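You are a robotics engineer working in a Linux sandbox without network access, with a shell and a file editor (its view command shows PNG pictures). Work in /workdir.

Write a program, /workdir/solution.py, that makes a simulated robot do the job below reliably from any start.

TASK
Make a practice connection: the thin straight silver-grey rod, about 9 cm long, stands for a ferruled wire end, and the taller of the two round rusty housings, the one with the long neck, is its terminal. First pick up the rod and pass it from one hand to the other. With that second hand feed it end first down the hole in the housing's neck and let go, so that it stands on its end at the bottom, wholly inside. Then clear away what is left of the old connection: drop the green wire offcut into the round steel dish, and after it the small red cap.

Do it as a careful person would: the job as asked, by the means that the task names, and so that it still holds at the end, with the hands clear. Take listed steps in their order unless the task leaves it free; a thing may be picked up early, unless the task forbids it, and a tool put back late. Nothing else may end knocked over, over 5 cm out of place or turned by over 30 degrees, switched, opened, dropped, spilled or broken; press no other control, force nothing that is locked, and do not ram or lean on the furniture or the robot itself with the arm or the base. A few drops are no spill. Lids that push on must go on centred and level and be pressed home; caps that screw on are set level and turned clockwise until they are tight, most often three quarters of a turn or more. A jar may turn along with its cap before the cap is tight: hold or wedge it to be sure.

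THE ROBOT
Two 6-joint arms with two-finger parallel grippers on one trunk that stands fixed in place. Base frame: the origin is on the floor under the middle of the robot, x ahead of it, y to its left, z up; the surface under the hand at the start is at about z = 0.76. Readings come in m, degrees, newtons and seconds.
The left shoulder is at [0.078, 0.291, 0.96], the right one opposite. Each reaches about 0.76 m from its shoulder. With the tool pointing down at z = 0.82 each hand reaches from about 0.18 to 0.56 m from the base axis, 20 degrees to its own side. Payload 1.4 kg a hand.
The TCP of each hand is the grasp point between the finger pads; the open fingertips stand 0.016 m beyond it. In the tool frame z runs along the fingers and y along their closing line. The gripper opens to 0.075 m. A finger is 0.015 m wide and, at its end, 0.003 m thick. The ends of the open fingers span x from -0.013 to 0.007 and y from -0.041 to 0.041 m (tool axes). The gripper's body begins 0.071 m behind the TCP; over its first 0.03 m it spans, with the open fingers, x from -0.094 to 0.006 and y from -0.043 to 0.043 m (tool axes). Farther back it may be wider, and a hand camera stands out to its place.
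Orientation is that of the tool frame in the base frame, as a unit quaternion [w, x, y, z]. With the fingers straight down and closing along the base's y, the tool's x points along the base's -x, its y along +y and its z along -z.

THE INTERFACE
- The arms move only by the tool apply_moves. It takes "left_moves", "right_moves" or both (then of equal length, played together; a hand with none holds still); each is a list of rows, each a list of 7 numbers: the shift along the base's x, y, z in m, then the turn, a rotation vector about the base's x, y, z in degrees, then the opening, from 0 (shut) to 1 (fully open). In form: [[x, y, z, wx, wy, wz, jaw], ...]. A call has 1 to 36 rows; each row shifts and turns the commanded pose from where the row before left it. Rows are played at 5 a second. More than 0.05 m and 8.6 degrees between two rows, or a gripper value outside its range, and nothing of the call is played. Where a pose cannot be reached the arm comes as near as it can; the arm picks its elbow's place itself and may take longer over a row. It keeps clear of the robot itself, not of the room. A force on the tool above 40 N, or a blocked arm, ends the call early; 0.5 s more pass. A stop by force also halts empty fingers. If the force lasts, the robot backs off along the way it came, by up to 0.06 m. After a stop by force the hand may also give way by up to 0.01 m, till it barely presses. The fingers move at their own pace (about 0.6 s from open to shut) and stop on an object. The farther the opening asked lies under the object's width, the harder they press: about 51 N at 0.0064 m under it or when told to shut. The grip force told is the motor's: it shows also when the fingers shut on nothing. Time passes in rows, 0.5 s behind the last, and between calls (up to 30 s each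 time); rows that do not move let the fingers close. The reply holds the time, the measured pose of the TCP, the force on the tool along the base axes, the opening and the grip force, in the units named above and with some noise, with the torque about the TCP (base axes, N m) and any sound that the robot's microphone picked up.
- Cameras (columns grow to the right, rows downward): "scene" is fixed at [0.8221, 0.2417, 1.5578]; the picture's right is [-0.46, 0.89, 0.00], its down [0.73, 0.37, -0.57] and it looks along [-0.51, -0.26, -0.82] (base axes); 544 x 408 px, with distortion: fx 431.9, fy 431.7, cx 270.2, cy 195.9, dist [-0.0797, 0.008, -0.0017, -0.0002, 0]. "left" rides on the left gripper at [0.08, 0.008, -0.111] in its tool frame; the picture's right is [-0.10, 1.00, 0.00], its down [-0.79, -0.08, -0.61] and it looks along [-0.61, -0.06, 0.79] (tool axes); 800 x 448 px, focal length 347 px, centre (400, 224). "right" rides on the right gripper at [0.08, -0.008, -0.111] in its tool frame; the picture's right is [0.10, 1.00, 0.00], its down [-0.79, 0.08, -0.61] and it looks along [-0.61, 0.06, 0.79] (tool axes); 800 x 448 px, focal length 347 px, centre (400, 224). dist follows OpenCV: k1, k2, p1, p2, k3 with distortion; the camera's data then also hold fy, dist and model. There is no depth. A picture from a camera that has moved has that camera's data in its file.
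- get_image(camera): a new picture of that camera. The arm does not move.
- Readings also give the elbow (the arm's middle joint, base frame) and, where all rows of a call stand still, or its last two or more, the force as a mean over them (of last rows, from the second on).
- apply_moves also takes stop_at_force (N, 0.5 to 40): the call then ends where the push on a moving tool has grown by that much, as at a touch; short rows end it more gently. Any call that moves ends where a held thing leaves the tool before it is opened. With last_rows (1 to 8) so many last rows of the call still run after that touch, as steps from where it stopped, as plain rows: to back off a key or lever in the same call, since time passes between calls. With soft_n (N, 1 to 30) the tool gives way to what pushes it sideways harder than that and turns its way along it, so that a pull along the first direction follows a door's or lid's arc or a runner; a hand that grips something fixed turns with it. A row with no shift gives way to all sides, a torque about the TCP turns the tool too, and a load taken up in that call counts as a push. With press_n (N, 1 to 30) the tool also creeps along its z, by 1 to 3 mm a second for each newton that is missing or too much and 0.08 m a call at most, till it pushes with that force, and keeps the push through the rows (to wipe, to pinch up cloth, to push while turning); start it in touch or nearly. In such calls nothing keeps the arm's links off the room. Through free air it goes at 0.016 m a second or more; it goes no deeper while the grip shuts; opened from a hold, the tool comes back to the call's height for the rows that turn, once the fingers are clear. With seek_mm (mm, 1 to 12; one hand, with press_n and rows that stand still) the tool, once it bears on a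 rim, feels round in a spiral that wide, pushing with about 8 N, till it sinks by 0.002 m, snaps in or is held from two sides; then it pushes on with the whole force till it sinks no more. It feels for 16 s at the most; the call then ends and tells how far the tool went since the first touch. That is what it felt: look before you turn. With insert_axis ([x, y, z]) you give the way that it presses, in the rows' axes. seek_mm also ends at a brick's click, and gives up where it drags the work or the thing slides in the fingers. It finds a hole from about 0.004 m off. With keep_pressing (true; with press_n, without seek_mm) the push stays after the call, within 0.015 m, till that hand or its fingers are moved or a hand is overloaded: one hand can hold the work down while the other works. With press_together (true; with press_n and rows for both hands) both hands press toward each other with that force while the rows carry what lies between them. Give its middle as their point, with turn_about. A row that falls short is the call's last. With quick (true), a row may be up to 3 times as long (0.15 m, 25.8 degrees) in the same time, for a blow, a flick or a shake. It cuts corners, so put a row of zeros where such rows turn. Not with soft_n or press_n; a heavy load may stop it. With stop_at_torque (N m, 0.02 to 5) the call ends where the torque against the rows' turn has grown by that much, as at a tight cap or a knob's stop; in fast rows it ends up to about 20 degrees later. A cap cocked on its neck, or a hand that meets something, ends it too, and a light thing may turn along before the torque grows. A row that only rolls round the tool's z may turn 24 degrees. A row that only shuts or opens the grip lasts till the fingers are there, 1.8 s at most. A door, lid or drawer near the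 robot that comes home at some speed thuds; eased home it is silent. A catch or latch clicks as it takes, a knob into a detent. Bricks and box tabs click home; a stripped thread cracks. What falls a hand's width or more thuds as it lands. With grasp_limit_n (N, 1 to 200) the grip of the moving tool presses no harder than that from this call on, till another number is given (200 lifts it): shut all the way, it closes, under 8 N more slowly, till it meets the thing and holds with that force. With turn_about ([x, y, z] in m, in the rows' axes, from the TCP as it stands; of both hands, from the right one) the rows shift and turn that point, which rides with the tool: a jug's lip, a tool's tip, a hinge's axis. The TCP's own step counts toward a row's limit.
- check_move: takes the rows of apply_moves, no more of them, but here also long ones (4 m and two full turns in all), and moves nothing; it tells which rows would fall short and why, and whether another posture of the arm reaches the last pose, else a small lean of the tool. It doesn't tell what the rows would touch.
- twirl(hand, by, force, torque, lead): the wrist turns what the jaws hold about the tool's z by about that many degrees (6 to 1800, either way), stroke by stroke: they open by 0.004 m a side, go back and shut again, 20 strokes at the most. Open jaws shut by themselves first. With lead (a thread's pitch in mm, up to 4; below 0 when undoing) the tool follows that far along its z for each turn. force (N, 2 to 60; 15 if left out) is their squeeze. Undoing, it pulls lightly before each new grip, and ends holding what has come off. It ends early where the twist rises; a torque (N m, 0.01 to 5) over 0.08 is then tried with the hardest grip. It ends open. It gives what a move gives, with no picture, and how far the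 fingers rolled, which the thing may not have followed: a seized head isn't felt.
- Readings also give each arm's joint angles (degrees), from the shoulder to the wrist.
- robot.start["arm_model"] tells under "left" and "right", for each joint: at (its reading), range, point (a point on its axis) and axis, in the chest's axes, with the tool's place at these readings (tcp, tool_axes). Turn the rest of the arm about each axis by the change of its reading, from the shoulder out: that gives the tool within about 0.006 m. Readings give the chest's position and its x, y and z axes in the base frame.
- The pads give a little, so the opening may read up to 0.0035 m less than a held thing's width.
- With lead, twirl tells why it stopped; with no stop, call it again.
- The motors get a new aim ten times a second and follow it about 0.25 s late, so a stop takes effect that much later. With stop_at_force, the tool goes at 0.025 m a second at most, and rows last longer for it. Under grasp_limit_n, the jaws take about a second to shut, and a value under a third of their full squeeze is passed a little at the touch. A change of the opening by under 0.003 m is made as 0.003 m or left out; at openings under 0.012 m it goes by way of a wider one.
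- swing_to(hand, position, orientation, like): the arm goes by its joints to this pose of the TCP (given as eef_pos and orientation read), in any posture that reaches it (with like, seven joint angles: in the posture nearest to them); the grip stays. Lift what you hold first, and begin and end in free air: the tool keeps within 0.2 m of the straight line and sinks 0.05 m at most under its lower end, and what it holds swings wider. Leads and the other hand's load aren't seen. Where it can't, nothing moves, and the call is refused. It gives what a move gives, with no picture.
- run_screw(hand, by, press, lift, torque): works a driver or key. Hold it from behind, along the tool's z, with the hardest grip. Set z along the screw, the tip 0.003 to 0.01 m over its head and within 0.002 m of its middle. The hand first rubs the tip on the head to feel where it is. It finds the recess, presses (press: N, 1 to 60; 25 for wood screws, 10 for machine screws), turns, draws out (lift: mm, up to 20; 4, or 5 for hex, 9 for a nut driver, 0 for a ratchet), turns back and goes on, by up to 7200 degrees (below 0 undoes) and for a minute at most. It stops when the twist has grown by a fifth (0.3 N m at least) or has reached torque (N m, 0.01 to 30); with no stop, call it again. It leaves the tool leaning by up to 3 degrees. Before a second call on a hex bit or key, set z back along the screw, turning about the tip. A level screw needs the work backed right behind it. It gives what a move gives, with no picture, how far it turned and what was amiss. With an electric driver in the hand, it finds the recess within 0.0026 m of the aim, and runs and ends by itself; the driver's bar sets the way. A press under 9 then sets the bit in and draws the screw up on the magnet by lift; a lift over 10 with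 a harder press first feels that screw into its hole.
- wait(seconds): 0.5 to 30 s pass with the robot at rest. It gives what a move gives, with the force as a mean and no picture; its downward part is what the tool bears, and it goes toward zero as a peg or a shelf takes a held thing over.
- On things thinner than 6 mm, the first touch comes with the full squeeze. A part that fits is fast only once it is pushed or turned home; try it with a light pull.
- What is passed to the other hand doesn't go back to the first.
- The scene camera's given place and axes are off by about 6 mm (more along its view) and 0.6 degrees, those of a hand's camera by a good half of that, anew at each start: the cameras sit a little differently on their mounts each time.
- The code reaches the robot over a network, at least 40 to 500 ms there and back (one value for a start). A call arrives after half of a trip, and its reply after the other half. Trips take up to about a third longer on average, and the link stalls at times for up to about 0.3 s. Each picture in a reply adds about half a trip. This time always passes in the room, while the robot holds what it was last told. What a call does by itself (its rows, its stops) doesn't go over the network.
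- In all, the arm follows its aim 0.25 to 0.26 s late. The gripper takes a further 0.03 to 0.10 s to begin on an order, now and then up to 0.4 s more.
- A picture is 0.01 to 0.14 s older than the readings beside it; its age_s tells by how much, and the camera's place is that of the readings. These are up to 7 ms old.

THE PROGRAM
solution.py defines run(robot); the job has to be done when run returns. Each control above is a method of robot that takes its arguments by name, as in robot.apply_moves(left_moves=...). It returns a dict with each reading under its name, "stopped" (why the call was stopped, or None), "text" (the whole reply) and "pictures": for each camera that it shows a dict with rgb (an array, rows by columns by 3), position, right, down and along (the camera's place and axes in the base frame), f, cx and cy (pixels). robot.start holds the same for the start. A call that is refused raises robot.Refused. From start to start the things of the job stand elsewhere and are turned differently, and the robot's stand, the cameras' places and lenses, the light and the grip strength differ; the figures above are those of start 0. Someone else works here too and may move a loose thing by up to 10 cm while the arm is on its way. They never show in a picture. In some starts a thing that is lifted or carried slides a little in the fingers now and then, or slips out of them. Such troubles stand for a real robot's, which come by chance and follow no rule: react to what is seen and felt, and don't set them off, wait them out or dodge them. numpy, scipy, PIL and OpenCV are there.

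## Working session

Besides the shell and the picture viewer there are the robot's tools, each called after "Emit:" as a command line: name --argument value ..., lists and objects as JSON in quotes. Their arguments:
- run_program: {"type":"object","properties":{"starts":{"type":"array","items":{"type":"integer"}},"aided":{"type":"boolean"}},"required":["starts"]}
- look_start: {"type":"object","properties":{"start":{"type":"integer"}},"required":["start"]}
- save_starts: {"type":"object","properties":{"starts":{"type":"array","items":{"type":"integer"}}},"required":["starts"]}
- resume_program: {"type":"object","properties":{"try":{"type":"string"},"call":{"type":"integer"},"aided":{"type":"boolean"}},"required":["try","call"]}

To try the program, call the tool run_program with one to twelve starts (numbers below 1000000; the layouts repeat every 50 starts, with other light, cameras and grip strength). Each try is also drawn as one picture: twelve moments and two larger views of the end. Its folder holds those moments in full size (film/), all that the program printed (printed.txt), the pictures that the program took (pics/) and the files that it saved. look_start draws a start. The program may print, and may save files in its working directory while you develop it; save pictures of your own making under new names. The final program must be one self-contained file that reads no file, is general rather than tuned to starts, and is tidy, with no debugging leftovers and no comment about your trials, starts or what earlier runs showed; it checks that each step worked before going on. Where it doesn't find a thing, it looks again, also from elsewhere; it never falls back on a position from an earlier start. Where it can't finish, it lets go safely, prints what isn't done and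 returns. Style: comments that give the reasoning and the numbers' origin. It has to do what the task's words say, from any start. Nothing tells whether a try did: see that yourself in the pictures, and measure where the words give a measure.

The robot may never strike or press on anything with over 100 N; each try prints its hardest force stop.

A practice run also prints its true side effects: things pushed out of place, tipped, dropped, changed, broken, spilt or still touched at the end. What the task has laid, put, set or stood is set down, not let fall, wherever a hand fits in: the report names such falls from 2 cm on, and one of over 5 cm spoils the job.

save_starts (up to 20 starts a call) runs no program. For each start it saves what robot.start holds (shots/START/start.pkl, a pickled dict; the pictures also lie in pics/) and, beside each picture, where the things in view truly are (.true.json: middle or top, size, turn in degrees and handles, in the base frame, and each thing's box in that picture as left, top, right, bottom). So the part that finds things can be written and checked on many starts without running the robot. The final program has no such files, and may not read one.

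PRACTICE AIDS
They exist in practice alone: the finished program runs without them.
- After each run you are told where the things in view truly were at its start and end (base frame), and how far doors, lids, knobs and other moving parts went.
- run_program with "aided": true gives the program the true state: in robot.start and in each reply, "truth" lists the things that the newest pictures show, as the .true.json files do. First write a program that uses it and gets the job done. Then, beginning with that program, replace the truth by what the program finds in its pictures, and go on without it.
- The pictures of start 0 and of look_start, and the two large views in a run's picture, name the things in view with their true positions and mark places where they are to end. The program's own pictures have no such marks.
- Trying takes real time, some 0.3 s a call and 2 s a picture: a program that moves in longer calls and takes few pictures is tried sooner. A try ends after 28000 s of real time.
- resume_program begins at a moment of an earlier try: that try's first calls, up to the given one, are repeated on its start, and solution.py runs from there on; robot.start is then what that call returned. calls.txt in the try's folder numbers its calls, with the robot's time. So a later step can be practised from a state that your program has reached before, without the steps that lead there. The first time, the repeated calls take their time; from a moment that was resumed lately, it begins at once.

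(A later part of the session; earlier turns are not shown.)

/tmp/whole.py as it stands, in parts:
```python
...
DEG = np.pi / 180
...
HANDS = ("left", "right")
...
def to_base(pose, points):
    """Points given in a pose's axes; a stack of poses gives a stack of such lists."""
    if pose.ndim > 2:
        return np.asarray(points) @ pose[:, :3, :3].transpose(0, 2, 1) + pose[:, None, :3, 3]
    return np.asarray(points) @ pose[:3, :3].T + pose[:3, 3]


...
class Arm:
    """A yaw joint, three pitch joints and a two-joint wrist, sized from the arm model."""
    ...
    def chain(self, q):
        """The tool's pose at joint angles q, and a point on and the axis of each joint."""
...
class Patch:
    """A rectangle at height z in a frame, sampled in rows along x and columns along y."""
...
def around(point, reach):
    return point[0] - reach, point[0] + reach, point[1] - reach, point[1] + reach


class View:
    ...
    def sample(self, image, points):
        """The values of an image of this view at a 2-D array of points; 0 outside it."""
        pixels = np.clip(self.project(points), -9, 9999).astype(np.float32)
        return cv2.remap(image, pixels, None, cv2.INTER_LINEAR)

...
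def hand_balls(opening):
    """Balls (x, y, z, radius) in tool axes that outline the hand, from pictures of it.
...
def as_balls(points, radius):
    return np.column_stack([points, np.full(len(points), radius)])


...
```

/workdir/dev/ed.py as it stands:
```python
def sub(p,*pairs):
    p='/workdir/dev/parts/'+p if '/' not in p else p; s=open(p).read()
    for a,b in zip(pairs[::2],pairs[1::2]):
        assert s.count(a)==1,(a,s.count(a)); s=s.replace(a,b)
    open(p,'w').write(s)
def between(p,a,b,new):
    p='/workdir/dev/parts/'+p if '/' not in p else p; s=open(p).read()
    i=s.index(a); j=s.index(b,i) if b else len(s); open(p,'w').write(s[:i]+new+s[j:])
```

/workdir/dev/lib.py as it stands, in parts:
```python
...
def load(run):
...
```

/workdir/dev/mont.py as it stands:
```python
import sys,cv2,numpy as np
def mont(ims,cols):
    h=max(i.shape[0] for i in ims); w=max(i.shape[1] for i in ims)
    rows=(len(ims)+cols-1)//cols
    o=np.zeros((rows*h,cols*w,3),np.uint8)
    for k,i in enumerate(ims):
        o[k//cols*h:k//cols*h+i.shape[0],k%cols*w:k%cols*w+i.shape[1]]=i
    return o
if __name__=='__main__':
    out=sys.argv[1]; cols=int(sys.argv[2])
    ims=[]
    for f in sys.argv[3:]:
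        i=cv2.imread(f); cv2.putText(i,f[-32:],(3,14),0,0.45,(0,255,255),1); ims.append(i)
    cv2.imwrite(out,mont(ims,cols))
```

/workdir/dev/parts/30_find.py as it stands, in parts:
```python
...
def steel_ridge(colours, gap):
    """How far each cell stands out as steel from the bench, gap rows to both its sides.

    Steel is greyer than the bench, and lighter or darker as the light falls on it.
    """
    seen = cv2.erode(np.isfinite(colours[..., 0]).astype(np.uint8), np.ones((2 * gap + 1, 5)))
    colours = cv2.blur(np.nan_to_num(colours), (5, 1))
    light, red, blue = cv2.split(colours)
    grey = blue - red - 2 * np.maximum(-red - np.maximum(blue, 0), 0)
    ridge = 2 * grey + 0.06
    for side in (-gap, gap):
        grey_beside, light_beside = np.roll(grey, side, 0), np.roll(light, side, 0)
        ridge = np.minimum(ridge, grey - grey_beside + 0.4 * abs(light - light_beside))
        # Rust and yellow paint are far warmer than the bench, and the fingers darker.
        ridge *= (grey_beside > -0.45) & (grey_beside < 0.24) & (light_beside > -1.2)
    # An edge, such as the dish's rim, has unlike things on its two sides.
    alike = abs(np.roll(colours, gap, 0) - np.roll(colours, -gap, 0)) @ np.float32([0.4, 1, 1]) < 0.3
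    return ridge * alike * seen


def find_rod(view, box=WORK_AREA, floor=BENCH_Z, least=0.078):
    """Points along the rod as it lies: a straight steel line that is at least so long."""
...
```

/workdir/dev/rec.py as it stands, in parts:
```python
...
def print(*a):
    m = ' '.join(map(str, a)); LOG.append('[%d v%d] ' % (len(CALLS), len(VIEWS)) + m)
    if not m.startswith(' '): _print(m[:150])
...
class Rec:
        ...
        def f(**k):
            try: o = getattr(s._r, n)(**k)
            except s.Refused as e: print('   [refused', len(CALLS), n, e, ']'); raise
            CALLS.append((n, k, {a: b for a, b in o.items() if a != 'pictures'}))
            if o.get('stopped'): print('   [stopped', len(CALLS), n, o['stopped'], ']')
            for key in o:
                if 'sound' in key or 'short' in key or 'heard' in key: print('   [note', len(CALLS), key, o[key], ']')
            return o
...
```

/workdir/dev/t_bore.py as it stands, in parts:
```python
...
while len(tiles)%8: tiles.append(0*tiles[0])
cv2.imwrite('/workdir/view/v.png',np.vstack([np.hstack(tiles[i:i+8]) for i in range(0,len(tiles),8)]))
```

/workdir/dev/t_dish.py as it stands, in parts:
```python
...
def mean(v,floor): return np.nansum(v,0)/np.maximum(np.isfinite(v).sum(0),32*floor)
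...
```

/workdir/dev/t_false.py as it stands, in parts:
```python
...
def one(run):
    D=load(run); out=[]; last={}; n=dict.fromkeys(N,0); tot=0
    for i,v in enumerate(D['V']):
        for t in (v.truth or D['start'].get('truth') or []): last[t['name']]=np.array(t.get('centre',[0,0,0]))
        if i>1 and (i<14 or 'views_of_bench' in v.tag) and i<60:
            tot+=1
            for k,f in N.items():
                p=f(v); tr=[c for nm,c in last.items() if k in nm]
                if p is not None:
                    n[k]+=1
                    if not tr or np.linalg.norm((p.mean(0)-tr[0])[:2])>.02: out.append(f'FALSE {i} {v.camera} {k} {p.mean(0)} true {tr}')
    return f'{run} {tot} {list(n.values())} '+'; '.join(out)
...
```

Emit:
run_program --starts '[30,31,32,33,34,35,36,37]' --aided true

```text
start 30: the program ran to its end; ended at 446 s after 229 calls; force stops 0; side effects: none; picture: runs/013_start30/film.png
truly, at the start (base frame, m): welding rod stub middle [0.395, -0.164, 0.762], turned 170.0 degrees; green wire offcut middle [0.609, 0.245, 0.762], turned -137.0 degrees; steel parts dish middle [0.417, 0.225, 0.781], turned -172.0 degrees; red thread cap middle [0.444, 0.062, 0.768], turned 126.0 degrees; nut middle [0.397, 0.222, 0.778], turned -172.0 degrees; nut middle [0.454, 0.25, 0.778], turned -172.0 degrees; tall bearing housing middle [0.56, 0.05, 0.819], turned -90.0 degrees; yellow cold chisel middle [0.621, -0.135, 0.771], turned 62.0 degrees; short bearing housing middle [0.605, 0.461, 0.794], turned -43.0 degrees
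truly, at the end (base frame, m): tall housing bush top [0.56, 0.05, 0.76], turned -115.0 degrees; green wire offcut middle [0.418, 0.207, 0.776], turned -179.0 degrees; steel parts dish middle [0.417, 0.225, 0.781], turned -172.0 degrees; red thread cap middle [0.463, 0.196, 0.789], turned -122.0 degrees; nut middle [0.397, 0.222, 0.778], turned -172.0 degrees; nut middle [0.454, 0.25, 0.778], turned -172.0 degrees; slatted gate leaf middle [0.364, -0.641, 1.186], turned to 0.0 degrees (shut 0.0, open 170.0); lattice gate middle [0.476, -0.586, 1.183], turned to 0.0 degrees (shut 32.0, open -35.0); short bearing housing middle [0.605, 0.461, 0.794], turned -43.0 degrees; swarf crumb middle [0.615, -0.459, 0.762], turned 10.0 degrees
truly, parts that move: slatted gate leaf turns from 0 (shut) to 170 (open) degrees: 0 at the start, 0 to 0 on the way, 0 at the end; lattice gate turns from 32 (shut) to -35 (open) degrees: 0 at the start, 0 to 0 on the way, 0 at the end
Setback: INJECTED slip of giver at [ 0.381 -0.047  0.851].
Setback: the right arm stopped: a pose was out of its reach.
Setback: INJECTED slip of second at [0.515 0.028 0.932].
Setback: the rod did not come up with the hand.
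Setback: INJECTED slip of wire at [0.427 0.198 0.909].
Setback: INJECTED slip of cap at [0.447 0.201 0.833].
Done.
[real s 476 pictures 48 ]

start 31: the program ran to its end; ended at 372 s after 140 calls; force stops 0; side effects: electrode stub is still touched; picture: runs/013_start31/film.png
truly, at the start (base frame, m): welding rod stub middle [0.426, -0.188, 0.762], turned -86.0 degrees; green wire offcut middle [0.531, 0.204, 0.762], turned 127.0 degrees; steel parts dish middle [0.373, 0.152, 0.781], turned -91.0 degrees; red thread cap middle [0.443, -0.035, 0.768], turned -15.0 degrees; nut middle [0.353, 0.192, 0.778], turned -91.0 degrees; nut middle [0.373, 0.132, 0.778], turned -91.0 degrees; tall bearing housing middle [0.56, 0.05, 0.819], turned -90.0 degrees; yellow cold chisel middle [0.621, -0.135, 0.771], turned 62.0 degrees
truly, at the end (base frame, m): welding rod stub middle [0.385, -0.122, 0.848], turned -120.0 degrees; green wire offcut middle [0.531, 0.204, 0.762], turned 127.0 degrees; steel parts dish middle [0.373, 0.152, 0.781], turned -91.0 degrees; red thread cap middle [0.443, -0.035, 0.768], turned -15.0 degrees; tall bearing housing middle [0.56, 0.05, 0.819], turned -90.0 degrees; nut middle [0.373, 0.132, 0.778], turned -91.0 degrees; yellow cold chisel middle [0.621, -0.135, 0.771], turned 62.0 degrees; nut middle [0.353, 0.192, 0.778], turned -91.0 degrees; brass slug middle [0.653, -0.251, 0.761], turned -90.0 degrees; brass slug middle [0.691, -0.212, 0.761], turned -90.0 degrees; brass slug middle [0.74, -0.157, 0.761], turned -90.0 degrees; adapter flange middle [0.693, -0.361, 0.775], turned -82.0 degrees; grey cold chisel middle [0.792, -0.196, 0.769], turned -62.0 degrees; swarf crumb middle [0.615, -0.459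, 0.762], turned 10.0 degrees
truly, parts that move: slatted gate leaf turns from 0 (shut) to 170 (open) degrees: 0 at the start, 0 to 0 on the way, 0 at the end; lattice gate turns from 32 (shut) to -35 (open) degrees: 0 at the start, 0 to 0 on the way, 0 at the end
Setback: INJECTED slip of giver at [ 0.38  -0.046  0.856].
Setback: the right arm stopped: a pose was out of its reach.
Setback: the right arm stopped: a pose was out of its reach.
Setback: the right arm stopped: a pose was out of its reach.
Setback: the right hand finds no free way.
Setback: the right hand finds no free way.
Setback: the right hand finds no free way.
Setback: the right hand finds no free way.
Setback: the right hand finds no free way.
Setback: the right hand finds no free way.
Setback: the right hand finds no free way.
Setback: the right hand finds no free way.
Setback: the right hand finds no free way.
Setback: the right hand finds no free way.
Setback: the right hand finds no free way.
Setback: the right hand finds no free way.
Not done: passing the rod and standing it in the housing; dropping the green wire into the dish; dropping the red cap into the dish; getting the hands
[real s 439 pictures 31 ]

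start 32: the program ran to its end; ended at 430 s after 214 calls; force stops 0; side effects: none; picture: runs/013_start32/film.png
truly, at the start (base frame, m): welding rod stub middle [0.487, -0.107, 0.762], turned 78.0 degrees; tall housing bush top [0.61, 0.0, 0.76], turned -115.0 degrees; green wire offcut middle [0.645, 0.222, 0.762], turned -119.0 degrees; steel parts dish middle [0.406, 0.164, 0.781], turned -32.0 degrees; red thread cap middle [0.441, -0.017, 0.768], turned -85.0 degrees; nut middle [0.362, 0.168, 0.778], turned -32.0 degrees; nut middle [0.423, 0.153, 0.778], turned -32.0 degrees; tall bearing housing middle [0.61, 0.0, 0.819], turned -90.0 degrees; yellow cold chisel middle [0.671, -0.185, 0.771], turned 62.0 degrees
truly, at the end (base frame, m): tall housing bush top [0.61, 0.0, 0.76], turned -115.0 degrees; green wire offcut middle [0.383, 0.173, 0.776], turned -70.0 degrees; steel parts dish middle [0.406, 0.164, 0.781], turned -32.0 degrees; red thread cap middle [0.383, 0.186, 0.782], turned 41.0 degrees; nut middle [0.361, 0.168, 0.778], turned -33.0 degrees; nut middle [0.423, 0.153, 0.778], turned -32.0 degrees; slatted gate leaf middle [0.414, -0.691, 1.186], turned to 0.0 degrees (shut 0.0, open 170.0); lattice gate middle [0.526, -0.636, 1.183], turned to 0.0 degrees (shut 32.0, open -35.0); short bearing housing middle [0.655, 0.411, 0.794], turned -43.0 degrees
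truly, parts that move: slatted gate leaf turns from 0 (shut) to 170 (open) degrees: 0 at the start, 0 to 0 on the way, 0 at the end; lattice gate turns from 32 (shut) to -35 (open) degrees: 0 at the start, 0 to 0 on the way, 0 at the end
Setback: INJECTED slip of second at [ 0.614 -0.002  0.852].
The rod went down the hole and is nowhere outside, but does not show in the dark.
Setback: INJECTED slip of wire at [0.399 0.165 0.831].
Setback: INJECTED slip of cap at [0.431 0.181 0.845].
Done.
[real s 437 pictures 53 ]

start 33: the program ran to its end; ended at 578 s after 257 calls; force stops 0; side effects: none; picture: runs/013_start33/film.png
truly, at the start (base frame, m): welding rod stub middle [0.441, -0.239, 0.762], turned 7.0 degrees; tall housing bush top [0.56, -0.05, 0.76], turned -115.0 degrees; green wire offcut middle [0.606, 0.124, 0.762], turned 49.0 degrees; steel parts dish middle [0.395, 0.086, 0.781], turned 174.0 degrees; red thread cap middle [0.362, -0.063, 0.768], turned 49.0 degrees; nut middle [0.375, 0.088, 0.778], turned 174.0 degrees; nut middle [0.437, 0.102, 0.778], turned 174.0 degrees; tall bearing housing middle [0.56, -0.05, 0.819], turned -90.0 degrees; yellow cold chisel middle [0.621, -0.235, 0.771], turned 62.0 degrees
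truly, at the end (base frame, m): tall housing bush top [0.56, -0.05, 0.76], turned -115.0 degrees; green wire offcut middle [0.391, 0.068, 0.776], turned 24.0 degrees; steel parts dish middle [0.395, 0.086, 0.781], turned 174.0 degrees; red thread cap middle [0.414, 0.121, 0.782], turned 146.0 degrees; nut middle [0.375, 0.088, 0.778], turned 174.0 degrees; nut middle [0.437, 0.102, 0.778], turned 174.0 degrees; short bearing housing middle [0.605, 0.361, 0.794], turned -43.0 degrees; yellow cold chisel middle [0.621, -0.235, 0.771], turned 62.0 degrees; lattice gate middle [0.476, -0.686, 1.183], turned to 0.0 degrees (shut 32.0, open -35.0)
truly, parts that move: lattice gate turns from 32 (shut) to -35 (open) degrees: 0 at the start, 0 to 0 on the way, 0 at the end
Setback: INJECTED slip of giver at [ 0.378 -0.114  0.834].
Setback: INJECTED slip of second at [ 0.558 -0.051  0.918].
Setback: INJECTED slip of wire at [0.363 0.06  0.9  ].
Setback: INJECTED slip of cap at [0.372 0.001 0.851].
Done.
[real s 573 pictures 63 ]

start 34: the program ran to its end; ended at 700 s after 305 calls; force stops 0; side effects: none; picture: runs/013_start34/film.png
truly, at the start (base frame, m): welding rod stub middle [0.433, -0.159, 0.762], turned -81.0 degrees; green wire offcut middle [0.576, 0.128, 0.762], turned -27.0 degrees; steel parts dish middle [0.332, 0.042, 0.781], turned 65.0 degrees; red thread cap middle [0.387, -0.116, 0.768], turned 159.0 degrees; nut middle [0.34, 0.06, 0.778], turned 65.0 degrees; nut middle [0.333, -0.003, 0.778], turned 65.0 degrees; tall bearing housing middle [0.56, 0.0, 0.819], turned -90.0 degrees; yellow cold chisel middle [0.621, -0.185, 0.771], turned 62.0 degrees
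truly, at the end (base frame, m): welding rod stub middle [0.5, -0.058, 0.762], turned -74.0 degrees; tall housing bush top [0.56, 0.0, 0.76], turned -115.0 degrees; green wire offcut middle [0.576, 0.128, 0.762], turned -27.0 degrees; steel parts dish middle [0.332, 0.042, 0.781], turned 65.0 degrees; red thread cap middle [0.387, -0.116, 0.768], turned 159.0 degrees; nut middle [0.34, 0.06, 0.778], turned 65.0 degrees; short bearing housing middle [0.605, 0.411, 0.794], turned -43.0 degrees; lattice gate middle [0.476, -0.636, 1.183], turned to 0.0 degrees (shut 32.0, open -35.0); nut middle [0.333, -0.003, 0.778], turned 65.0 degrees; slatted gate leaf middle [0.364, -0.691, 1.186], turned to 0.0 degrees (shut 0.0, open 170.0); yellow cold chisel middle [0.621, -0.185, 0.771], turned 62.0 degrees
truly, parts that move: lattice gate turns from 32 (shut) to -35 (open) degrees: 0 at the start, 0 to 0 on the way, 0 at the end; slatted gate leaf turns from 0 (shut) to 170 (open) degrees: 0 at the start, 0 to 0 on the way, 0 at the end
Setback: INJECTED slip of giver at [ 0.474 -0.066  0.858].
Setback: the rod is not to be seen.
Setback: the rod is no longer where it was seen.
Setback: the rod is not to be seen.
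Setback: the rod is not to be seen.
Setback: the rod is not to be seen.
Setback: the rod is not to be seen.
Setback: the rod is not to be seen.
Not done: passing the rod and standing it in the housing; dropping the green wire into the dish; dropping the red cap into the dish.
[real s 648 pictures 96 ]

start 35: the program ran to its end; ended at 531 s after 266 calls; force stops 0; side effects: none; picture: runs/013_start35/film.png
truly, at the start (base frame, m): welding rod stub middle [0.462, -0.228, 0.762], turned -136.0 degrees; green wire offcut middle [0.544, 0.12, 0.762], turned 50.0 degrees; steel parts dish middle [0.342, 0.038, 0.781], turned -117.0 degrees; red thread cap middle [0.325, -0.123, 0.768], turned -131.0 degrees; nut middle [0.342, 0.083, 0.778], turned -117.0 degrees; nut middle [0.333, 0.02, 0.778], turned -117.0 degrees; tall bearing housing middle [0.56, -0.05, 0.819], turned -90.0 degrees; yellow cold chisel middle [0.621, -0.235, 0.771], turned 62.0 degrees; brass slug middle [0.653, -0.351, 0.761], turned -90.0 degrees
truly, at the end (base frame, m): tall housing bush top [0.56, -0.05, 0.76], turned -115.0 degrees; green wire offcut middle [0.353, 0.063, 0.776], turned -115.0 degrees; steel parts dish middle [0.342, 0.038, 0.781], turned -117.0 degrees; red thread cap middle [0.322, 0.069, 0.789], turned 67.0 degrees; nut middle [0.342, 0.083, 0.778], turned -117.0 degrees; nut middle [0.333, 0.024, 0.778], turned -114.0 degrees; short bearing housing middle [0.605, 0.361, 0.794], turned -43.0 degrees; yellow cold chisel middle [0.621, -0.235, 0.771], turned 62.0 degrees; lattice gate middle [0.476, -0.686, 1.183], turned to 0.0 degrees (shut 32.0, open -35.0)
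truly, parts that move: lattice gate turns from 32 (shut) to -35 (open) degrees: 0 at the start, 0 to 0 on the way, 0 at the end
Setback: INJECTED slip of giver at [ 0.458 -0.231  0.803].
Setback: INJECTED slip of second at [0.511 0.057 0.922].
The rod went down the hole and is nowhere outside, but does not show in the dark.
Setback: INJECTED slip of wire at [0.472 0.068 0.848].
Setback: INJECTED slip of cap at [ 0.358 -0.024  0.884].
Done.
[real s 532 pictures 61 ]

start 36: the program ran to its end; ended at 622 s after 279 calls; force stops 0; side effects: none; picture: runs/013_start36/film.png
truly, at the start (base frame, m): welding rod stub middle [0.414, -0.189, 0.762], turned 97.0 degrees; green wire offcut middle [0.6, 0.119, 0.762], turned 61.0 degrees; steel parts dish middle [0.347, 0.085, 0.781], turned -78.0 degrees; red thread cap middle [0.368, -0.051, 0.768], turned -72.0 degrees; nut middle [0.319, 0.12, 0.778], turned -78.0 degrees; nut middle [0.351, 0.065, 0.778], turned -78.0 degrees; tall bearing housing middle [0.56, -0.05, 0.819], turned -90.0 degrees; yellow cold chisel middle [0.621, -0.235, 0.771], turned 62.0 degrees; short bearing housing middle [0.605, 0.361, 0.794], turned -43.0 degrees
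truly, at the end (base frame, m): tall housing bush top [0.56, -0.05, 0.76], turned -115.0 degrees; green wire offcut middle [0.384, 0.091, 0.776], turned 169.0 degrees; steel parts dish middle [0.347, 0.085, 0.781], turned -78.0 degrees; red thread cap middle [0.337, 0.103, 0.782], turned 177.0 degrees; nut middle [0.319, 0.12, 0.778], turned -78.0 degrees; nut middle [0.351, 0.065, 0.778], turned -78.0 degrees; short bearing housing middle [0.605, 0.361, 0.794], turned -43.0 degrees; yellow cold chisel middle [0.621, -0.235, 0.771], turned 62.0 degrees; lattice gate middle [0.476, -0.686, 1.183], turned to 0.0 degrees (shut 32.0, open -35.0)
truly, parts that move: lattice gate turns from 32 (shut) to -35 (open) degrees: 0 at the start, 0 to 0 on the way, 0 at the end
Setback: INJECTED slip of giver at [ 0.378 -0.099  0.831].
Setback: INJECTED slip of second at [ 0.566 -0.052  0.85 ].
The rod went down the hole and is nowhere outside, but does not show in the dark.
Setback: INJECTED slip of wire at [0.39  0.054 0.911].
Setback: INJECTED slip of cap at [0.371 0.016 0.885].
Done.
[real s 586 pictures 65 ]

start 37: the program ran to its end; ended at 352 s after 199 calls; force stops 0; side effects: none; picture: runs/013_start37/film.png
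truly, at the start (base frame, m): welding rod stub middle [0.365, -0.241, 0.762], turned -144.0 degrees; tall housing bush top [0.56, -0.05, 0.76], turned -115.0 degrees; green wire offcut middle [0.591, 0.102, 0.762], turned -3.0 degrees; steel parts dish middle [0.342, 0.075, 0.781], turned -119.0 degrees; red thread cap middle [0.395, -0.153, 0.768], turned 94.0 degrees; nut middle [0.332, 0.057, 0.778], turned -119.0 degrees; nut middle [0.344, 0.12, 0.778], turned -119.0 degrees; tall bearing housing middle [0.56, -0.05, 0.819], turned -90.0 degrees; yellow cold chisel middle [0.621, -0.235, 0.771], turned 62.0 degrees
truly, at the end (base frame, m): green wire offcut middle [0.331, 0.089, 0.776], turned -49.0 degrees; steel parts dish middle [0.342, 0.075, 0.781], turned -119.0 degrees; red thread cap middle [0.382, 0.068, 0.782], turned 84.0 degrees; nut middle [0.344, 0.12, 0.778], turned -119.0 degrees; nut middle [0.332, 0.057, 0.778], turned -119.0 degrees; short bearing housing middle [0.605, 0.361, 0.794], turned -43.0 degrees; yellow cold chisel middle [0.621, -0.235, 0.771], turned 62.0 degrees; lattice gate middle [0.476, -0.686, 1.183], turned to 0.0 degrees (shut 32.0, open -35.0); slatted gate leaf middle [0.364, -0.741, 1.186], turned to 0.0 degrees (shut 0.0, open 170.0)
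truly, parts that move: lattice gate turns from 32 (shut) to -35 (open) degrees: 0 at the start, 0 to 0 on the way, 0 at the end; slatted gate leaf turns from 0 (shut) to 170 (open) degrees: 0 at the start, 0 to 0 on the way, 0 at the end
Setback: INJECTED slip of giver at [ 0.344 -0.207  0.807].
Setback: INJECTED slip of wire at [0.339 0.115 0.854].
Setback: INJECTED slip of cap at [ 0.397 -0.152  0.794].
Done.
[real s 386 pictures 43 ]
```

```bash
cd /workdir/dev; cat > rodtrack.py <<'E'
import sys,pickle,numpy as np
np.set_printoptions(precision=3,suppress=True)
for r in sys.argv[2:]:
    D=pickle.load(open(r+'/log.pkl','rb')); last=None; out=[]
    for i,(n,k,o) in enumerate([(0,0,D['start'])]+D['calls']):
        for t in o.get('truth') or []:
            if sys.argv[1] in t['name']:
                c=np.array(t['centre'])
                if last is None or np.linalg.norm(c-last)>.004: out.append(f"{i}:{c} y{t['yaw']:.0f} t{t['tilt']}"); last=c
    print(r.split('/')[-1],'; '.join(out))
E
python3 rodtrack.py welding ../runs/013_start{30,31,32,35,36}; for s in 30 31; do cut -c1-170 ../runs/013_start$s/trace.txt | head -24; done; python3 - <<'E'
import pickle
for s in (30,31):
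    D=pickle.load(open(f'../runs/013_start{s}/log.pkl','rb'))
    for i,(n,k,o) in enumerate(D['calls']):
        for l in o['text'].split('\n'):
            if 'out of reach' in l: print(s,i,l[50:], o['left_eef_pos'],o['right_eef_pos'],o['right_joint angles'])
E
```

```text
013_start30 0:[ 0.395 -0.164  0.762] y170 t0; 50:[ 0.395 -0.163  0.8  ] y171 t0; 51:[ 0.381 -0.041  0.851] y89 t47; 56:[0.358 0.031 0.762] y100 t117; 74:[0.357 0.032 0.799] y101 t116; 75:[ 0.387 -0.002  0.866] y-91 t136; 87:[ 0.374 -0.011  0.849] y-90 t137; 104:[0.516 0.033 0.934] y-88 t92; 105:[ 0.493 -0.055  0.762] y39 t117; 121:[ 0.484 -0.041  0.762] y67 t115; 140:[ 0.469 -0.036  0.762] y100 t94; 141:[ 0.47  -0.04   0.795] y100 t94; 142:[0.546 0.037 0.931] y-4 t88; 147:[0.565 0.051 0.935] y0 t88; 153:[0.561 0.051 0.937] y-71 t88; 154:[0.563 0.054 0.887] y-94 t88; 157:[0.573 0.058 0.852] y-89 t88; 158:[0.571 0.055 0.849] y-103 t88; 160:[0.573 0.059 0.841] y-81 t88; 161:[0.558 0.055 0.8  ] y20 t83; 162:[0.559 0.05  0.8  ] y36 t89
013_start31 0:[ 0.426 -0.188  0.762] y-86 t0; 52:[ 0.425 -0.187  0.8  ] y-86 t1; 53:[ 0.378 -0.043  0.857] y96 t45; 54:[0.365 0.037 0.762] y96 t63; 100:[0.365 0.037 0.799] y96 t63; 101:[ 0.395 -0.113  0.869] y-121 t67; 112:[ 0.396 -0.112  0.873] y-120 t68; 119:[ 0.393 -0.111  0.866] y-120 t68; 124:[ 0.388 -0.121  0.851] y-120 t68; 137:[ 0.385 -0.122  0.848] y-120 t69
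013_start32 0:[ 0.487 -0.107  0.762] y78 t0; 50:[ 0.486 -0.107  0.801] y78 t1; 51:[ 0.386 -0.016  0.86 ] y0 t52; 56:[ 0.374 -0.002  0.848] y0 t52; 71:[0.586 0.011 0.936] y-29 t90; 76:[0.605 0.001 0.938] y-30 t90; 82:[0.607 0.004 0.931] y-23 t90; 84:[0.609 0.002 0.945] y-26 t90; 85:[0.609 0.    0.88 ] y-27 t90; 88:[ 0.614 -0.003  0.852] y172 t90; 89:[0.606 0.007 0.802] y-50 t96
013_start35 0:[ 0.462 -0.228  0.762] y-136 t0; 50:[ 0.461 -0.228  0.8  ] y-137 t0; 51:[ 0.456 -0.229  0.803] y-137 t1; 52:[ 0.451 -0.224  0.762] y-136 t117; 69:[ 0.449 -0.225  0.798] y-137 t116; 70:[0.461 0.106 0.916] y120 t100; 75:[0.459 0.116 0.896] y120 t100; 90:[0.509 0.057 0.922] y112 t88; 91:[0.438 0.002 0.762] y-102 t63; 109:[0.433 0.002 0.795] y-113 t31; 110:[ 0.544 -0.039  0.935] y-34 t92; 115:[ 0.563 -0.052  0.935] y-39 t92; 121:[ 0.559 -0.048  0.93 ] y-48 t91; 123:[ 0.558 -0.05   0.937] y-54 t92; 124:[ 0.563 -0.052  0.895] y165 t89; 127:[ 0.566 -0.056  0.862] y155 t87; 129:[ 0.565 -0.054  0.847] y149 t86; 130:[ 0.56  -0.045  0.801] y-41 t109
013_start36 0:[ 0.414 -0.189  0.762] y97 t0; 50:[ 0.413 -0.189  0.8  ] y97 t0; 51:[ 0.379 -0.098  0.831] y-12 t20; 52:[ 0.378 -0.093  0.762] y-15 t63; 69:[ 0.378 -0.093  0.799] y-15 t63; 70:[ 0.451 -0.048  0.867] y-90 t79; 75:[ 0.444 -0.038  0.848] y-91 t80; 89:[ 0.541 -0.036  0.932] y-33 t85; 94:[ 0.558 -0.05   0.934] y-34 t85; 101:[ 0.559 -0.05   0.885] y-47 t89; 104:[ 0.564 -0.051  0.849] y140 t92; 105:[ 0.567 -0.053  0.852] y136 t91; 107:[ 0.557 -0.044  0.801] y-44 t74
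[48 t95 v16] settle: right miss [ 0.3 -1.1 -6. ] F [3.6, 0.8, 5.4]
[49 t96 v16] grip: right to 0.000 f200: gap 0.0027 force 60.1 z -0.0022
[50 t98 v16] pick: rod right p[ 0.404 -0.168  0.813] h-9 s-0 t-1 m44 root [-31.6   0.   13.5] tip [55.4  0.  13.5] gap 0.0027
[50 t98 v16] meeting: 1.5 p[ 0.378 -0.048  0.84 ] h-79 s-11 t-46 m16 wanted [-3.5  0.   1.6] [39.   0.  75.3]
[58 v17] Setback: INJECTED slip of giver at [ 0.381 -0.047  0.851].
[72 t150 v20] settle: left miss [ 0.8 -3.2 -6.9] F [-1.1, 1.0, 5.9]
[73 t152 v20] grip: left to 0.000 f200: gap 0.0032 force 59.6 z -0.0010
[74 t153 v20] pick: rod left p[0.357 0.016 0.812] h-79 s-0 t3 m39 root [-29.3  -0.   15.4] tip [51.6  0.  11.2] gap 0.0032
[74 t153 v20] meeting: 1.5 p[0.382 0.    0.855] h74 s26 t-31 m14 wanted [-4.7  0.   2.4] [44.1  0.  72. ]
[79 v20] Setback: the right arm stopped: a pose was out of its reach.
[81 t178 v20] meeting: 1.5 p[0.382 0.    0.855] h74 s26 t-31 m14 wanted [-4.7  0.   2.4] [44.1  0.  72. ]
[91 t190 v23] inspect: left root [-31.    0.   13.1] tip [54.   0.  11.6] gap 0.0032 err [-0.5 -3.9  0.9]
[91 t190 v23] taking: 0.4 p[ 0.37  -0.05   0.873] h-69 s35 t-20 m19
[100 t202 v24] grip: right to 0.000 f200: gap 0.0027 force 60.6 z 0.0971
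[103 t211 v24] hand_over: root [-4.5  0.   2. ] tip [44.2  0.  71.7] gap 0.0025
[107 v24] Setback: INJECTED slip of second at [0.515 0.028 0.932].
[120 t244 v27] settle: right miss [ 0.3 -1.2 -8.3] F [-3.0, -1.5, 5.1]
[121 t245 v27] grip: right to 0.000 f200: gap 0.0 force 41.9 z 0.0039
[122 v27] Setback: the rod did not come up with the hand.
[139 t281 v31] settle: right miss [ 2.2  1.  -8.1] F [-4.8, -2.0, 5.0]
[140 t282 v31] grip: right to 0.000 f200: gap 0.0027 force 60.0 z 0.0022
[141 t284 v31] pick: rod right p[ 0.477 -0.087  0.813] h-83 s0 t-30 m18 root [-9.8 -0.   9.9] tip [63.9  0.  52.4] gap 0.0027
[151 t302 v34] inspect: right root [-9.5  0.  14.2] tip [62.6  0.  59.2] gap 0.0027 err [-1.1 -4.5 -1.1]
[156 v35]   bore True [0.0012 0.0002 0.    ] 0.8818321
[50 t113 v16] settle: right miss [ 1.7 -1.3 -7.5] F [2.4, 1.1, 5.4]
[51 t115 v16] grip: right to 0.000 f200: gap 0.0027 force 58.3 z -0.0004
[52 t117 v16] pick: rod right p[ 0.426 -0.177  0.813] h94 s0 t-1 m32 root [-30.9  -0.   13.5] tip [54.1  0.  13.5] gap 0.0027
[52 t117 v16] meeting: 1.6 p[ 0.378 -0.047  0.841] h-79 s-11 t-46 m23 wanted [-3.5  0.   1.6] [39.   0.  75.3]
[56 v16] Setback: INJECTED slip of giver at [ 0.38  -0.046  0.856].
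[98 t230 v28] settle: left miss [ 1.1 -0.4 -6.6] F [-4.6, 3.1, 6.4]
[99 t231 v28] grip: left to 0.000 f200: gap 0.0033 force 57.9 z -0.0014
[100 t233 v28] pick: rod left p[0.366 0.022 0.813] h-84 s-0 t3 m41 root [-29.3  -0.   15.4] tip [51.6  0.  11.2] gap 0.0033
[100 t233 v28] meeting: 1.7 p[ 0.401 -0.106  0.857] h60 s-0 t-27 m22 wanted [-6.8  0.   4.2] [53.3  0.  64.3]
[104 v28] Setback: the right arm stopped: a pose was out of its reach.
[106 t262 v28] meeting: 1.7 p[ 0.401 -0.106  0.857] h60 s-0 t-27 m22 wanted [-6.8  0.   4.2] [53.3  0.  64.3]
[110 v28] Setback: the right arm stopped: a pose was out of its reach.
[112 t283 v28] meeting: 1.7 p[ 0.401 -0.106  0.857] h60 s-0 t-27 m22 wanted [-6.8  0.   4.2] [53.3  0.  64.3]
[116 v28] Setback: the right arm stopped: a pose was out of its reach.
[118 t304 v28] meeting: 1.7 p[ 0.401 -0.106  0.857] h60 s-0 t-27 m22 wanted [-6.8  0.   4.2] [53.3  0.  64.3]
[128 t322 v31] inspect: left root [-26.8   0.   16.4] tip [58.   0.  10.5] gap 0.0033 err [ 0.7 -2.8 -0.1]
[128 t322 v31] taking: 0.6 p[ 0.364 -0.149  0.873] h-58 s56 t21 m12
[129 v31] Setback: the right hand finds no free way.
[130 v31] Setback: the right hand finds no free way.
[131 v31] Setback: the right hand finds no free way.
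[132 v31] Setback: the right hand finds no free way.
[133 v31] Setback: the right hand finds no free way.
[134 v31] Setback: the right hand finds no free way.
[135 v31] Setback: the right hand finds no free way.
30 77 arm can: row 16 (row 16: the arm would meet the other arm; short by 0.023 m and 2.0 degrees) [0.3869, 0.0084, 0.8726] [0.3316, -0.0171, 0.9813] [58.1, 14.1, 0.0, 93.3, 49.8, 124.5, 21.3]
31 102 arm can: row 23 (row 23: the arm would meet the other arm; short by 0.02 m and 6.0 degrees) [0.402, -0.1037, 0.8817] [0.2624, -0.3472, 0.9283] [26.7, 26.7, 0.0, 122.2, 81.1, 132.2, -41.5]
31 108 arm can: row 24 (row 24: the arm would meet the other arm; short by 0.02 m and 6.0 degrees) [0.402, -0.1027, 0.8854] [0.2658, -0.3433, 0.9283] [27.3, 27.3, 0.0, 121.1, 81.6, 132.1, -40.9]
31 114 arm can: row 24 (row 24: the arm would meet the other arm; short by 0.016 m and 4.0 degrees) [0.4042, -0.1032, 0.8861] [0.268, -0.3418, 0.9253] [27.9, 27.7, 0.0, 121.4, 80.7, 132.8, -41.2]
```

```bash
cd /workdir/dev && cat > t_self.py <<'E'
from lib import *
def model(D,o,h,q=None):
    q=np.delete(o[h+'_joint angles'],2)*DEG if q is None else q; t,p,_=D['arms'][h].chain(q); b=hand_balls(o[h+'_opening'])
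    return np.vstack([np.column_stack([to_base(t,b[:,:3]),b[:,3]]),as_balls(np.linspace(p[2],p[3],6),.045),as_balls(np.linspace(p[1],p[2],6),.045)]), np.vstack([b,np.zeros((12,4))])
def gap(D,o):
    (A,a_),(B,b_)=model(D,o,'left'),model(D,o,'right')
    g=np.linalg.norm(A[:,None,:3]-B[:,:3],axis=-1)-A[:,3:]-B[:,3]; a,b=np.unravel_index(g.argmin(),g.shape)
    return f"{g.min():.3f} L{a-len(g)} {a_[a]} R{b-len(g)} {b_[b]}"
for r in sys.argv[1:]:
    r=r.split('/')[-1]; D=pickle.load(open(f'/workdir/runs/{r}/log.pkl','rb')); D['arms']={h:Arm(h,D['start']) for h in HANDS}
    for i,(n,k,o) in enumerate(D['calls']):
        for l in o['text'].split('\n'):
            if 'out of reach' in l:
                h=l.split()[0]; rows=np.array(k[h+'_moves']); print(r,i,l[52:],'| of',len(rows),'t',round(o['time']-D['calls'][i-1][2]['time'],1),'\n    ',gap(D,o),o['left_joint angles'],o['right_joint angles'])
                p0=np.array(D['calls'][i-1][2][h+'_eef_pos']); c=p0+np.cumsum(rows[:,:3],0); j=np.linalg.norm(c-o[h+'_eef_pos'],axis=1).argmin(); print('     nearest row',j+1,c[j],'end',c[-1])
E
python3 t_self.py ../runs/013_start3[01] ../runs/011_start4 ../runs/012_start47724
```

```text
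013_start30 77 m can: row 16 (row 16: the arm would meet the other arm; short by 0.023 m and 2.0 degrees) | of 18 t 3.9 
     0.045 L-10 [0. 0. 0. 0.] R-26 [-0.094  0.061 -0.055  0.   ] [24.6, 53.2, 0.0, 65.9, 79.7, 56.1, 96.1] [58.1, 14.1, 0.0, 93.3, 49.8, 124.5, 21.3]
     nearest row 15 [ 0.333 -0.011  0.977] end [0.316 0.018 0.941]
013_start31 102 m can: row 23 (row 23: the arm would meet the other arm; short by 0.02 m and 6.0 degrees) | of 35 t 7.0 
     -0.013 L-14 [ 0.085  0.    -0.118  0.03 ] R-7 [0. 0. 0. 0.] [36.8, 54.8, 0.0, 56.5, 60.9, 61.4, 94.4] [26.7, 26.7, 0.0, 122.2, 81.1, 132.2, -41.5]
     nearest row 22 [ 0.264 -0.346  0.928] end [ 0.32  -0.079  0.882]
013_start31 108 m can: row 24 (row 24: the arm would meet the other arm; short by 0.02 m and 6.0 degrees) | of 36 t 7.2 
     -0.017 L-14 [ 0.085  0.    -0.118  0.03 ] R-7 [0. 0. 0. 0.] [36.7, 54.7, 0.0, 56.0, 61.9, 61.3, 94.3] [27.3, 27.3, 0.0, 121.1, 81.6, 132.1, -40.9]
     nearest row 23 [ 0.263 -0.349  0.925] end [ 0.318 -0.082  0.88 ]
013_start31 114 m can: row 24 (row 24: the arm would meet the other arm; short by 0.016 m and 4.0 degrees) | of 36 t 7.4 
     -0.016 L-14 [ 0.085  0.    -0.118  0.03 ] R-7 [0. 0. 0. 0.] [36.6, 54.7, 0.0, 55.9, 61.4, 61.2, 94.2] [27.9, 27.7, 0.0, 121.4, 80.7, 132.8, -41.2]
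     nearest row 23 [ 0.265 -0.35   0.925] end [ 0.32  -0.083  0.88 ]
011_start4 52  can: row 15 (row 15: the arm would meet the other arm; short by 0.003 m and 1.0 degrees) | of 29 t 5.8 
     0.016 L-15 [-0.044  0.    -0.166  0.075] R-14 [ 0.085  0.    -0.118  0.03 ] [30.4, 5.8, 0.0, 115.7, 73.3, 130.7, 1.6] [37.5, 49.0, 0.0, 60.0, 48.6, 76.7, 102.5]
     nearest row 15 [0.284 0.292 0.961] end [0.362 0.104 0.962]
012_start47724 52  can: row 16 (row 16: the arm would meet the other arm; short by 0.01 m and 0.0 degrees) | of 17 t 3.9 
     0.051 L-87 [-0.004 -0.041  0.015  0.   ] R-19 [-0.012 -0.03  -0.08   0.024] [54.2, 22.9, 0.0, 81.5, 61.8, 121.7, 52.6] [21.1, 57.5, 0.0, 68.2, 75.9, 42.8, 88.9]
     nearest row 15 [0.349 0.009 0.969] end [ 0.343 -0.006  0.943]
```

```bash
cd /workdir/dev && cut -c1-150 ../runs/013_start34/trace.txt | head -8; python3 rodtrack.py welding ../runs/013_start34; cat > v_at.py <<'E'
import sys; sys.path.insert(0,'/workdir/dev')
from lib import *
D=load(sys.argv[1]); c=np.array([float(a) for a in sys.argv[2].split(',')]); ims=[]
for i in map(int,sys.argv[3:]):
    v=D['V'][i]; p=Patch(around(c,.08),c[2],.0006); im=np.ascontiguousarray(v.sample(v.rgb,p.points)[::-1,::-1,::-1]); cv2.putText(im,f'{i} {v.camera}',(3,12),0,.45,(0,255,255),1); ims.append(im)
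while len(ims)%5: ims.append(0*ims[0])
cv2.imwrite('/workdir/view/v.png',np.vstack([np.hstack(ims[i:i+5]) for i in range(0,len(ims),5)]))
E
python3 v_at.py 013_start34 .5,-.058,.762 16 17 18 19 20 21 22 23 24 25 26 27 28 29 30
```

```text
[48 t103 v16] settle: right miss [ 0.8  0.4 -7.5] F [0.3, -1.9, 7.5]
[49 t104 v16] grip: right to 0.000 f200: gap 0.003 force 53.7 z -0.0005
[50 t106 v16] pick: rod right p[ 0.434 -0.171  0.815] h-81 s-0 t0 m23 root [-30.1   0.   13.5] tip [52.9 -0.  13.5] gap 0.003
[50 t106 v16] meeting: 2.1 p[0.468 0.103 0.905] h-68 s13 t-31 m14 wanted [-4.7  0.   2.4] [44.1  0.  72. ]
[54 v16] Setback: INJECTED slip of giver at [ 0.474 -0.066  0.858].
[89 v27] Setback: the rod is not to be seen.
[133 v41] Setback: the rod is no longer where it was seen.
[168 v52] Setback: the rod is not to be seen.
013_start34 0:[ 0.433 -0.159  0.762] y-81 t0; 50:[ 0.434 -0.157  0.801] y-81 t0; 51:[ 0.476 -0.063  0.859] y-75 t13; 52:[ 0.5   -0.058  0.762] y-74 t117
```

View /workdir/view/v.png

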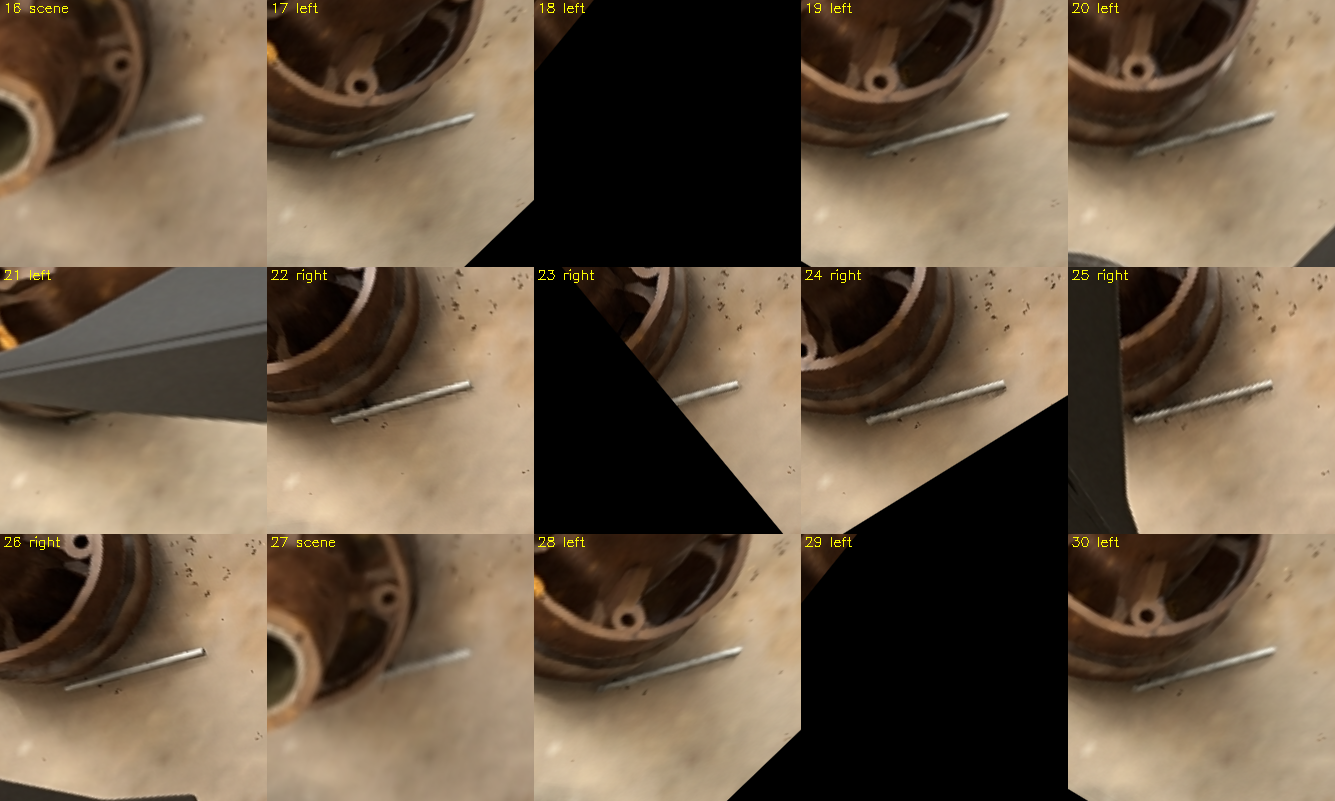

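```bash
cd /workdir/dev && python3 - <<'E'
from ed import *
sub('30_find.py','''    ridge = 2 * grey + 0.06
    for side in (-gap, gap):
        grey_beside, light_beside = np.roll(grey, side, 0), np.roll(light, side, 0)
        ridge = np.minimum(ridge, grey - grey_beside + 0.4 * abs(light - light_beside))
''','''    ridge = 2 * grey + 0.06
    # In the shade of a thing, it still shines out of whatever is beside it.
    shine = ridge * (light > -0.7)
    for side in (-gap, gap):
        grey_beside, light_beside = np.roll(grey, side, 0), np.roll(light, side, 0)
        shine = np.minimum(shine, 0.5 * (light - light_beside) - 0.05)
        ridge = np.minimum(ridge, grey - grey_beside + 0.4 * abs(light - light_beside))
''','''    return ridge * alike * seen''','''    return np.maximum(ridge * alike, shine) * seen''')
E
cat > t_rod.py <<'E'
import sys; sys.path.insert(0,'/workdir/dev')
from lib import *
from multiprocessing import Pool
def one(r):
    r=r.split('/')[-1]; D=load(r); rod=None; out=[]; j=0; calls=[(0,0,D['start'])]+D['calls']; n=[0,0,0]
    for i,v in enumerate(D['V'][:60]):
        while j<=v.call:
            for t in calls[j][2].get('truth') or []:
                if 'welding' in t['name']: rod=t
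            j+=1
        if i<2 or not(i<13 or 'locate' in v.tag or 'pick' in v.tag): continue
        if 'pick' in v.tag and 'connect' not in v.tag: continue
        c=np.array(rod['centre']); lies=c[2]<.765; a=rod['yaw']*DEG; way=np.array([np.cos(a),np.sin(a),0])
        if 'pick' in v.tag: f=find_rod(v,around(c,.08),least=.078 if 'views_of' in v.tag else .04)
        else: f=find_rod(v)
        if f is None:
            if lies and 'pick' in v.tag: out.append(f'{i}:pickmiss')
            n[0]+=lies
        else:
            e=f.mean(0)-c; al=e@way; ac=np.linalg.norm((e-al*way)[:2])
            if not lies or ac>.012 or abs(al)>.025: out.append(f'{i}{v.camera[0]}:FALSE {f.mean(0)[:2].round(2)}'); n[2]+=1
            else:
                n[1]+=1
                if 'views_of < pick' in v.tag and abs(al)>.0035: out.append(f'{i}:along {al*1e3:.0f}')
    return f'{r} miss/ok/false {n} '+' '.join(out)
with Pool(2) as p:
    for l in p.map(one,sys.argv[1:]): print(l)
E
time python3 t_rod.py ../runs/013_* ../runs/011_*
```

```text
013_start30 miss/ok/false [np.int64(7), 17, 0] 18:along -7 29:along -5
013_start31 miss/ok/false [np.int64(15), 11, 0] 26:along -5
013_start32 miss/ok/false [np.int64(5), 9, 0] 
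013_start33 miss/ok/false [np.int64(15), 12, 0] 26:pickmiss 27:along 6
013_start34 miss/ok/false [np.int64(48), 10, 0] 38:pickmiss 39:pickmiss 40:pickmiss
013_start35 miss/ok/false [np.int64(6), 14, 0] 
013_start36 miss/ok/false [np.int64(4), 13, 0] 
013_start37 miss/ok/false [np.int64(8), 9, 0] 17:along -4
011_start10 miss/ok/false [np.int64(4), 10, 0] 
011_start11 miss/ok/false [np.int64(6), 8, 0] 
011_start12 miss/ok/false [np.int64(6), 8, 0] 
011_start14 miss/ok/false [np.int64(5), 9, 0] 
011_start15 miss/ok/false [np.int64(6), 8, 0] 
011_start16 miss/ok/false [np.int64(8), 6, 0] 
011_start18 miss/ok/false [np.int64(5), 9, 0] 
011_start4 miss/ok/false [np.int64(7), 7, 0] 
011_start5 miss/ok/false [np.int64(3), 11, 0] 
011_start6 miss/ok/false [np.int64(8), 6, 0] 
011_start7 miss/ok/false [np.int64(4), 10, 0] 
011_start8 miss/ok/false [np.int64(6), 8, 0] 
real	2m45.797s
user	4m33.052s
sys	0m48.651s
```

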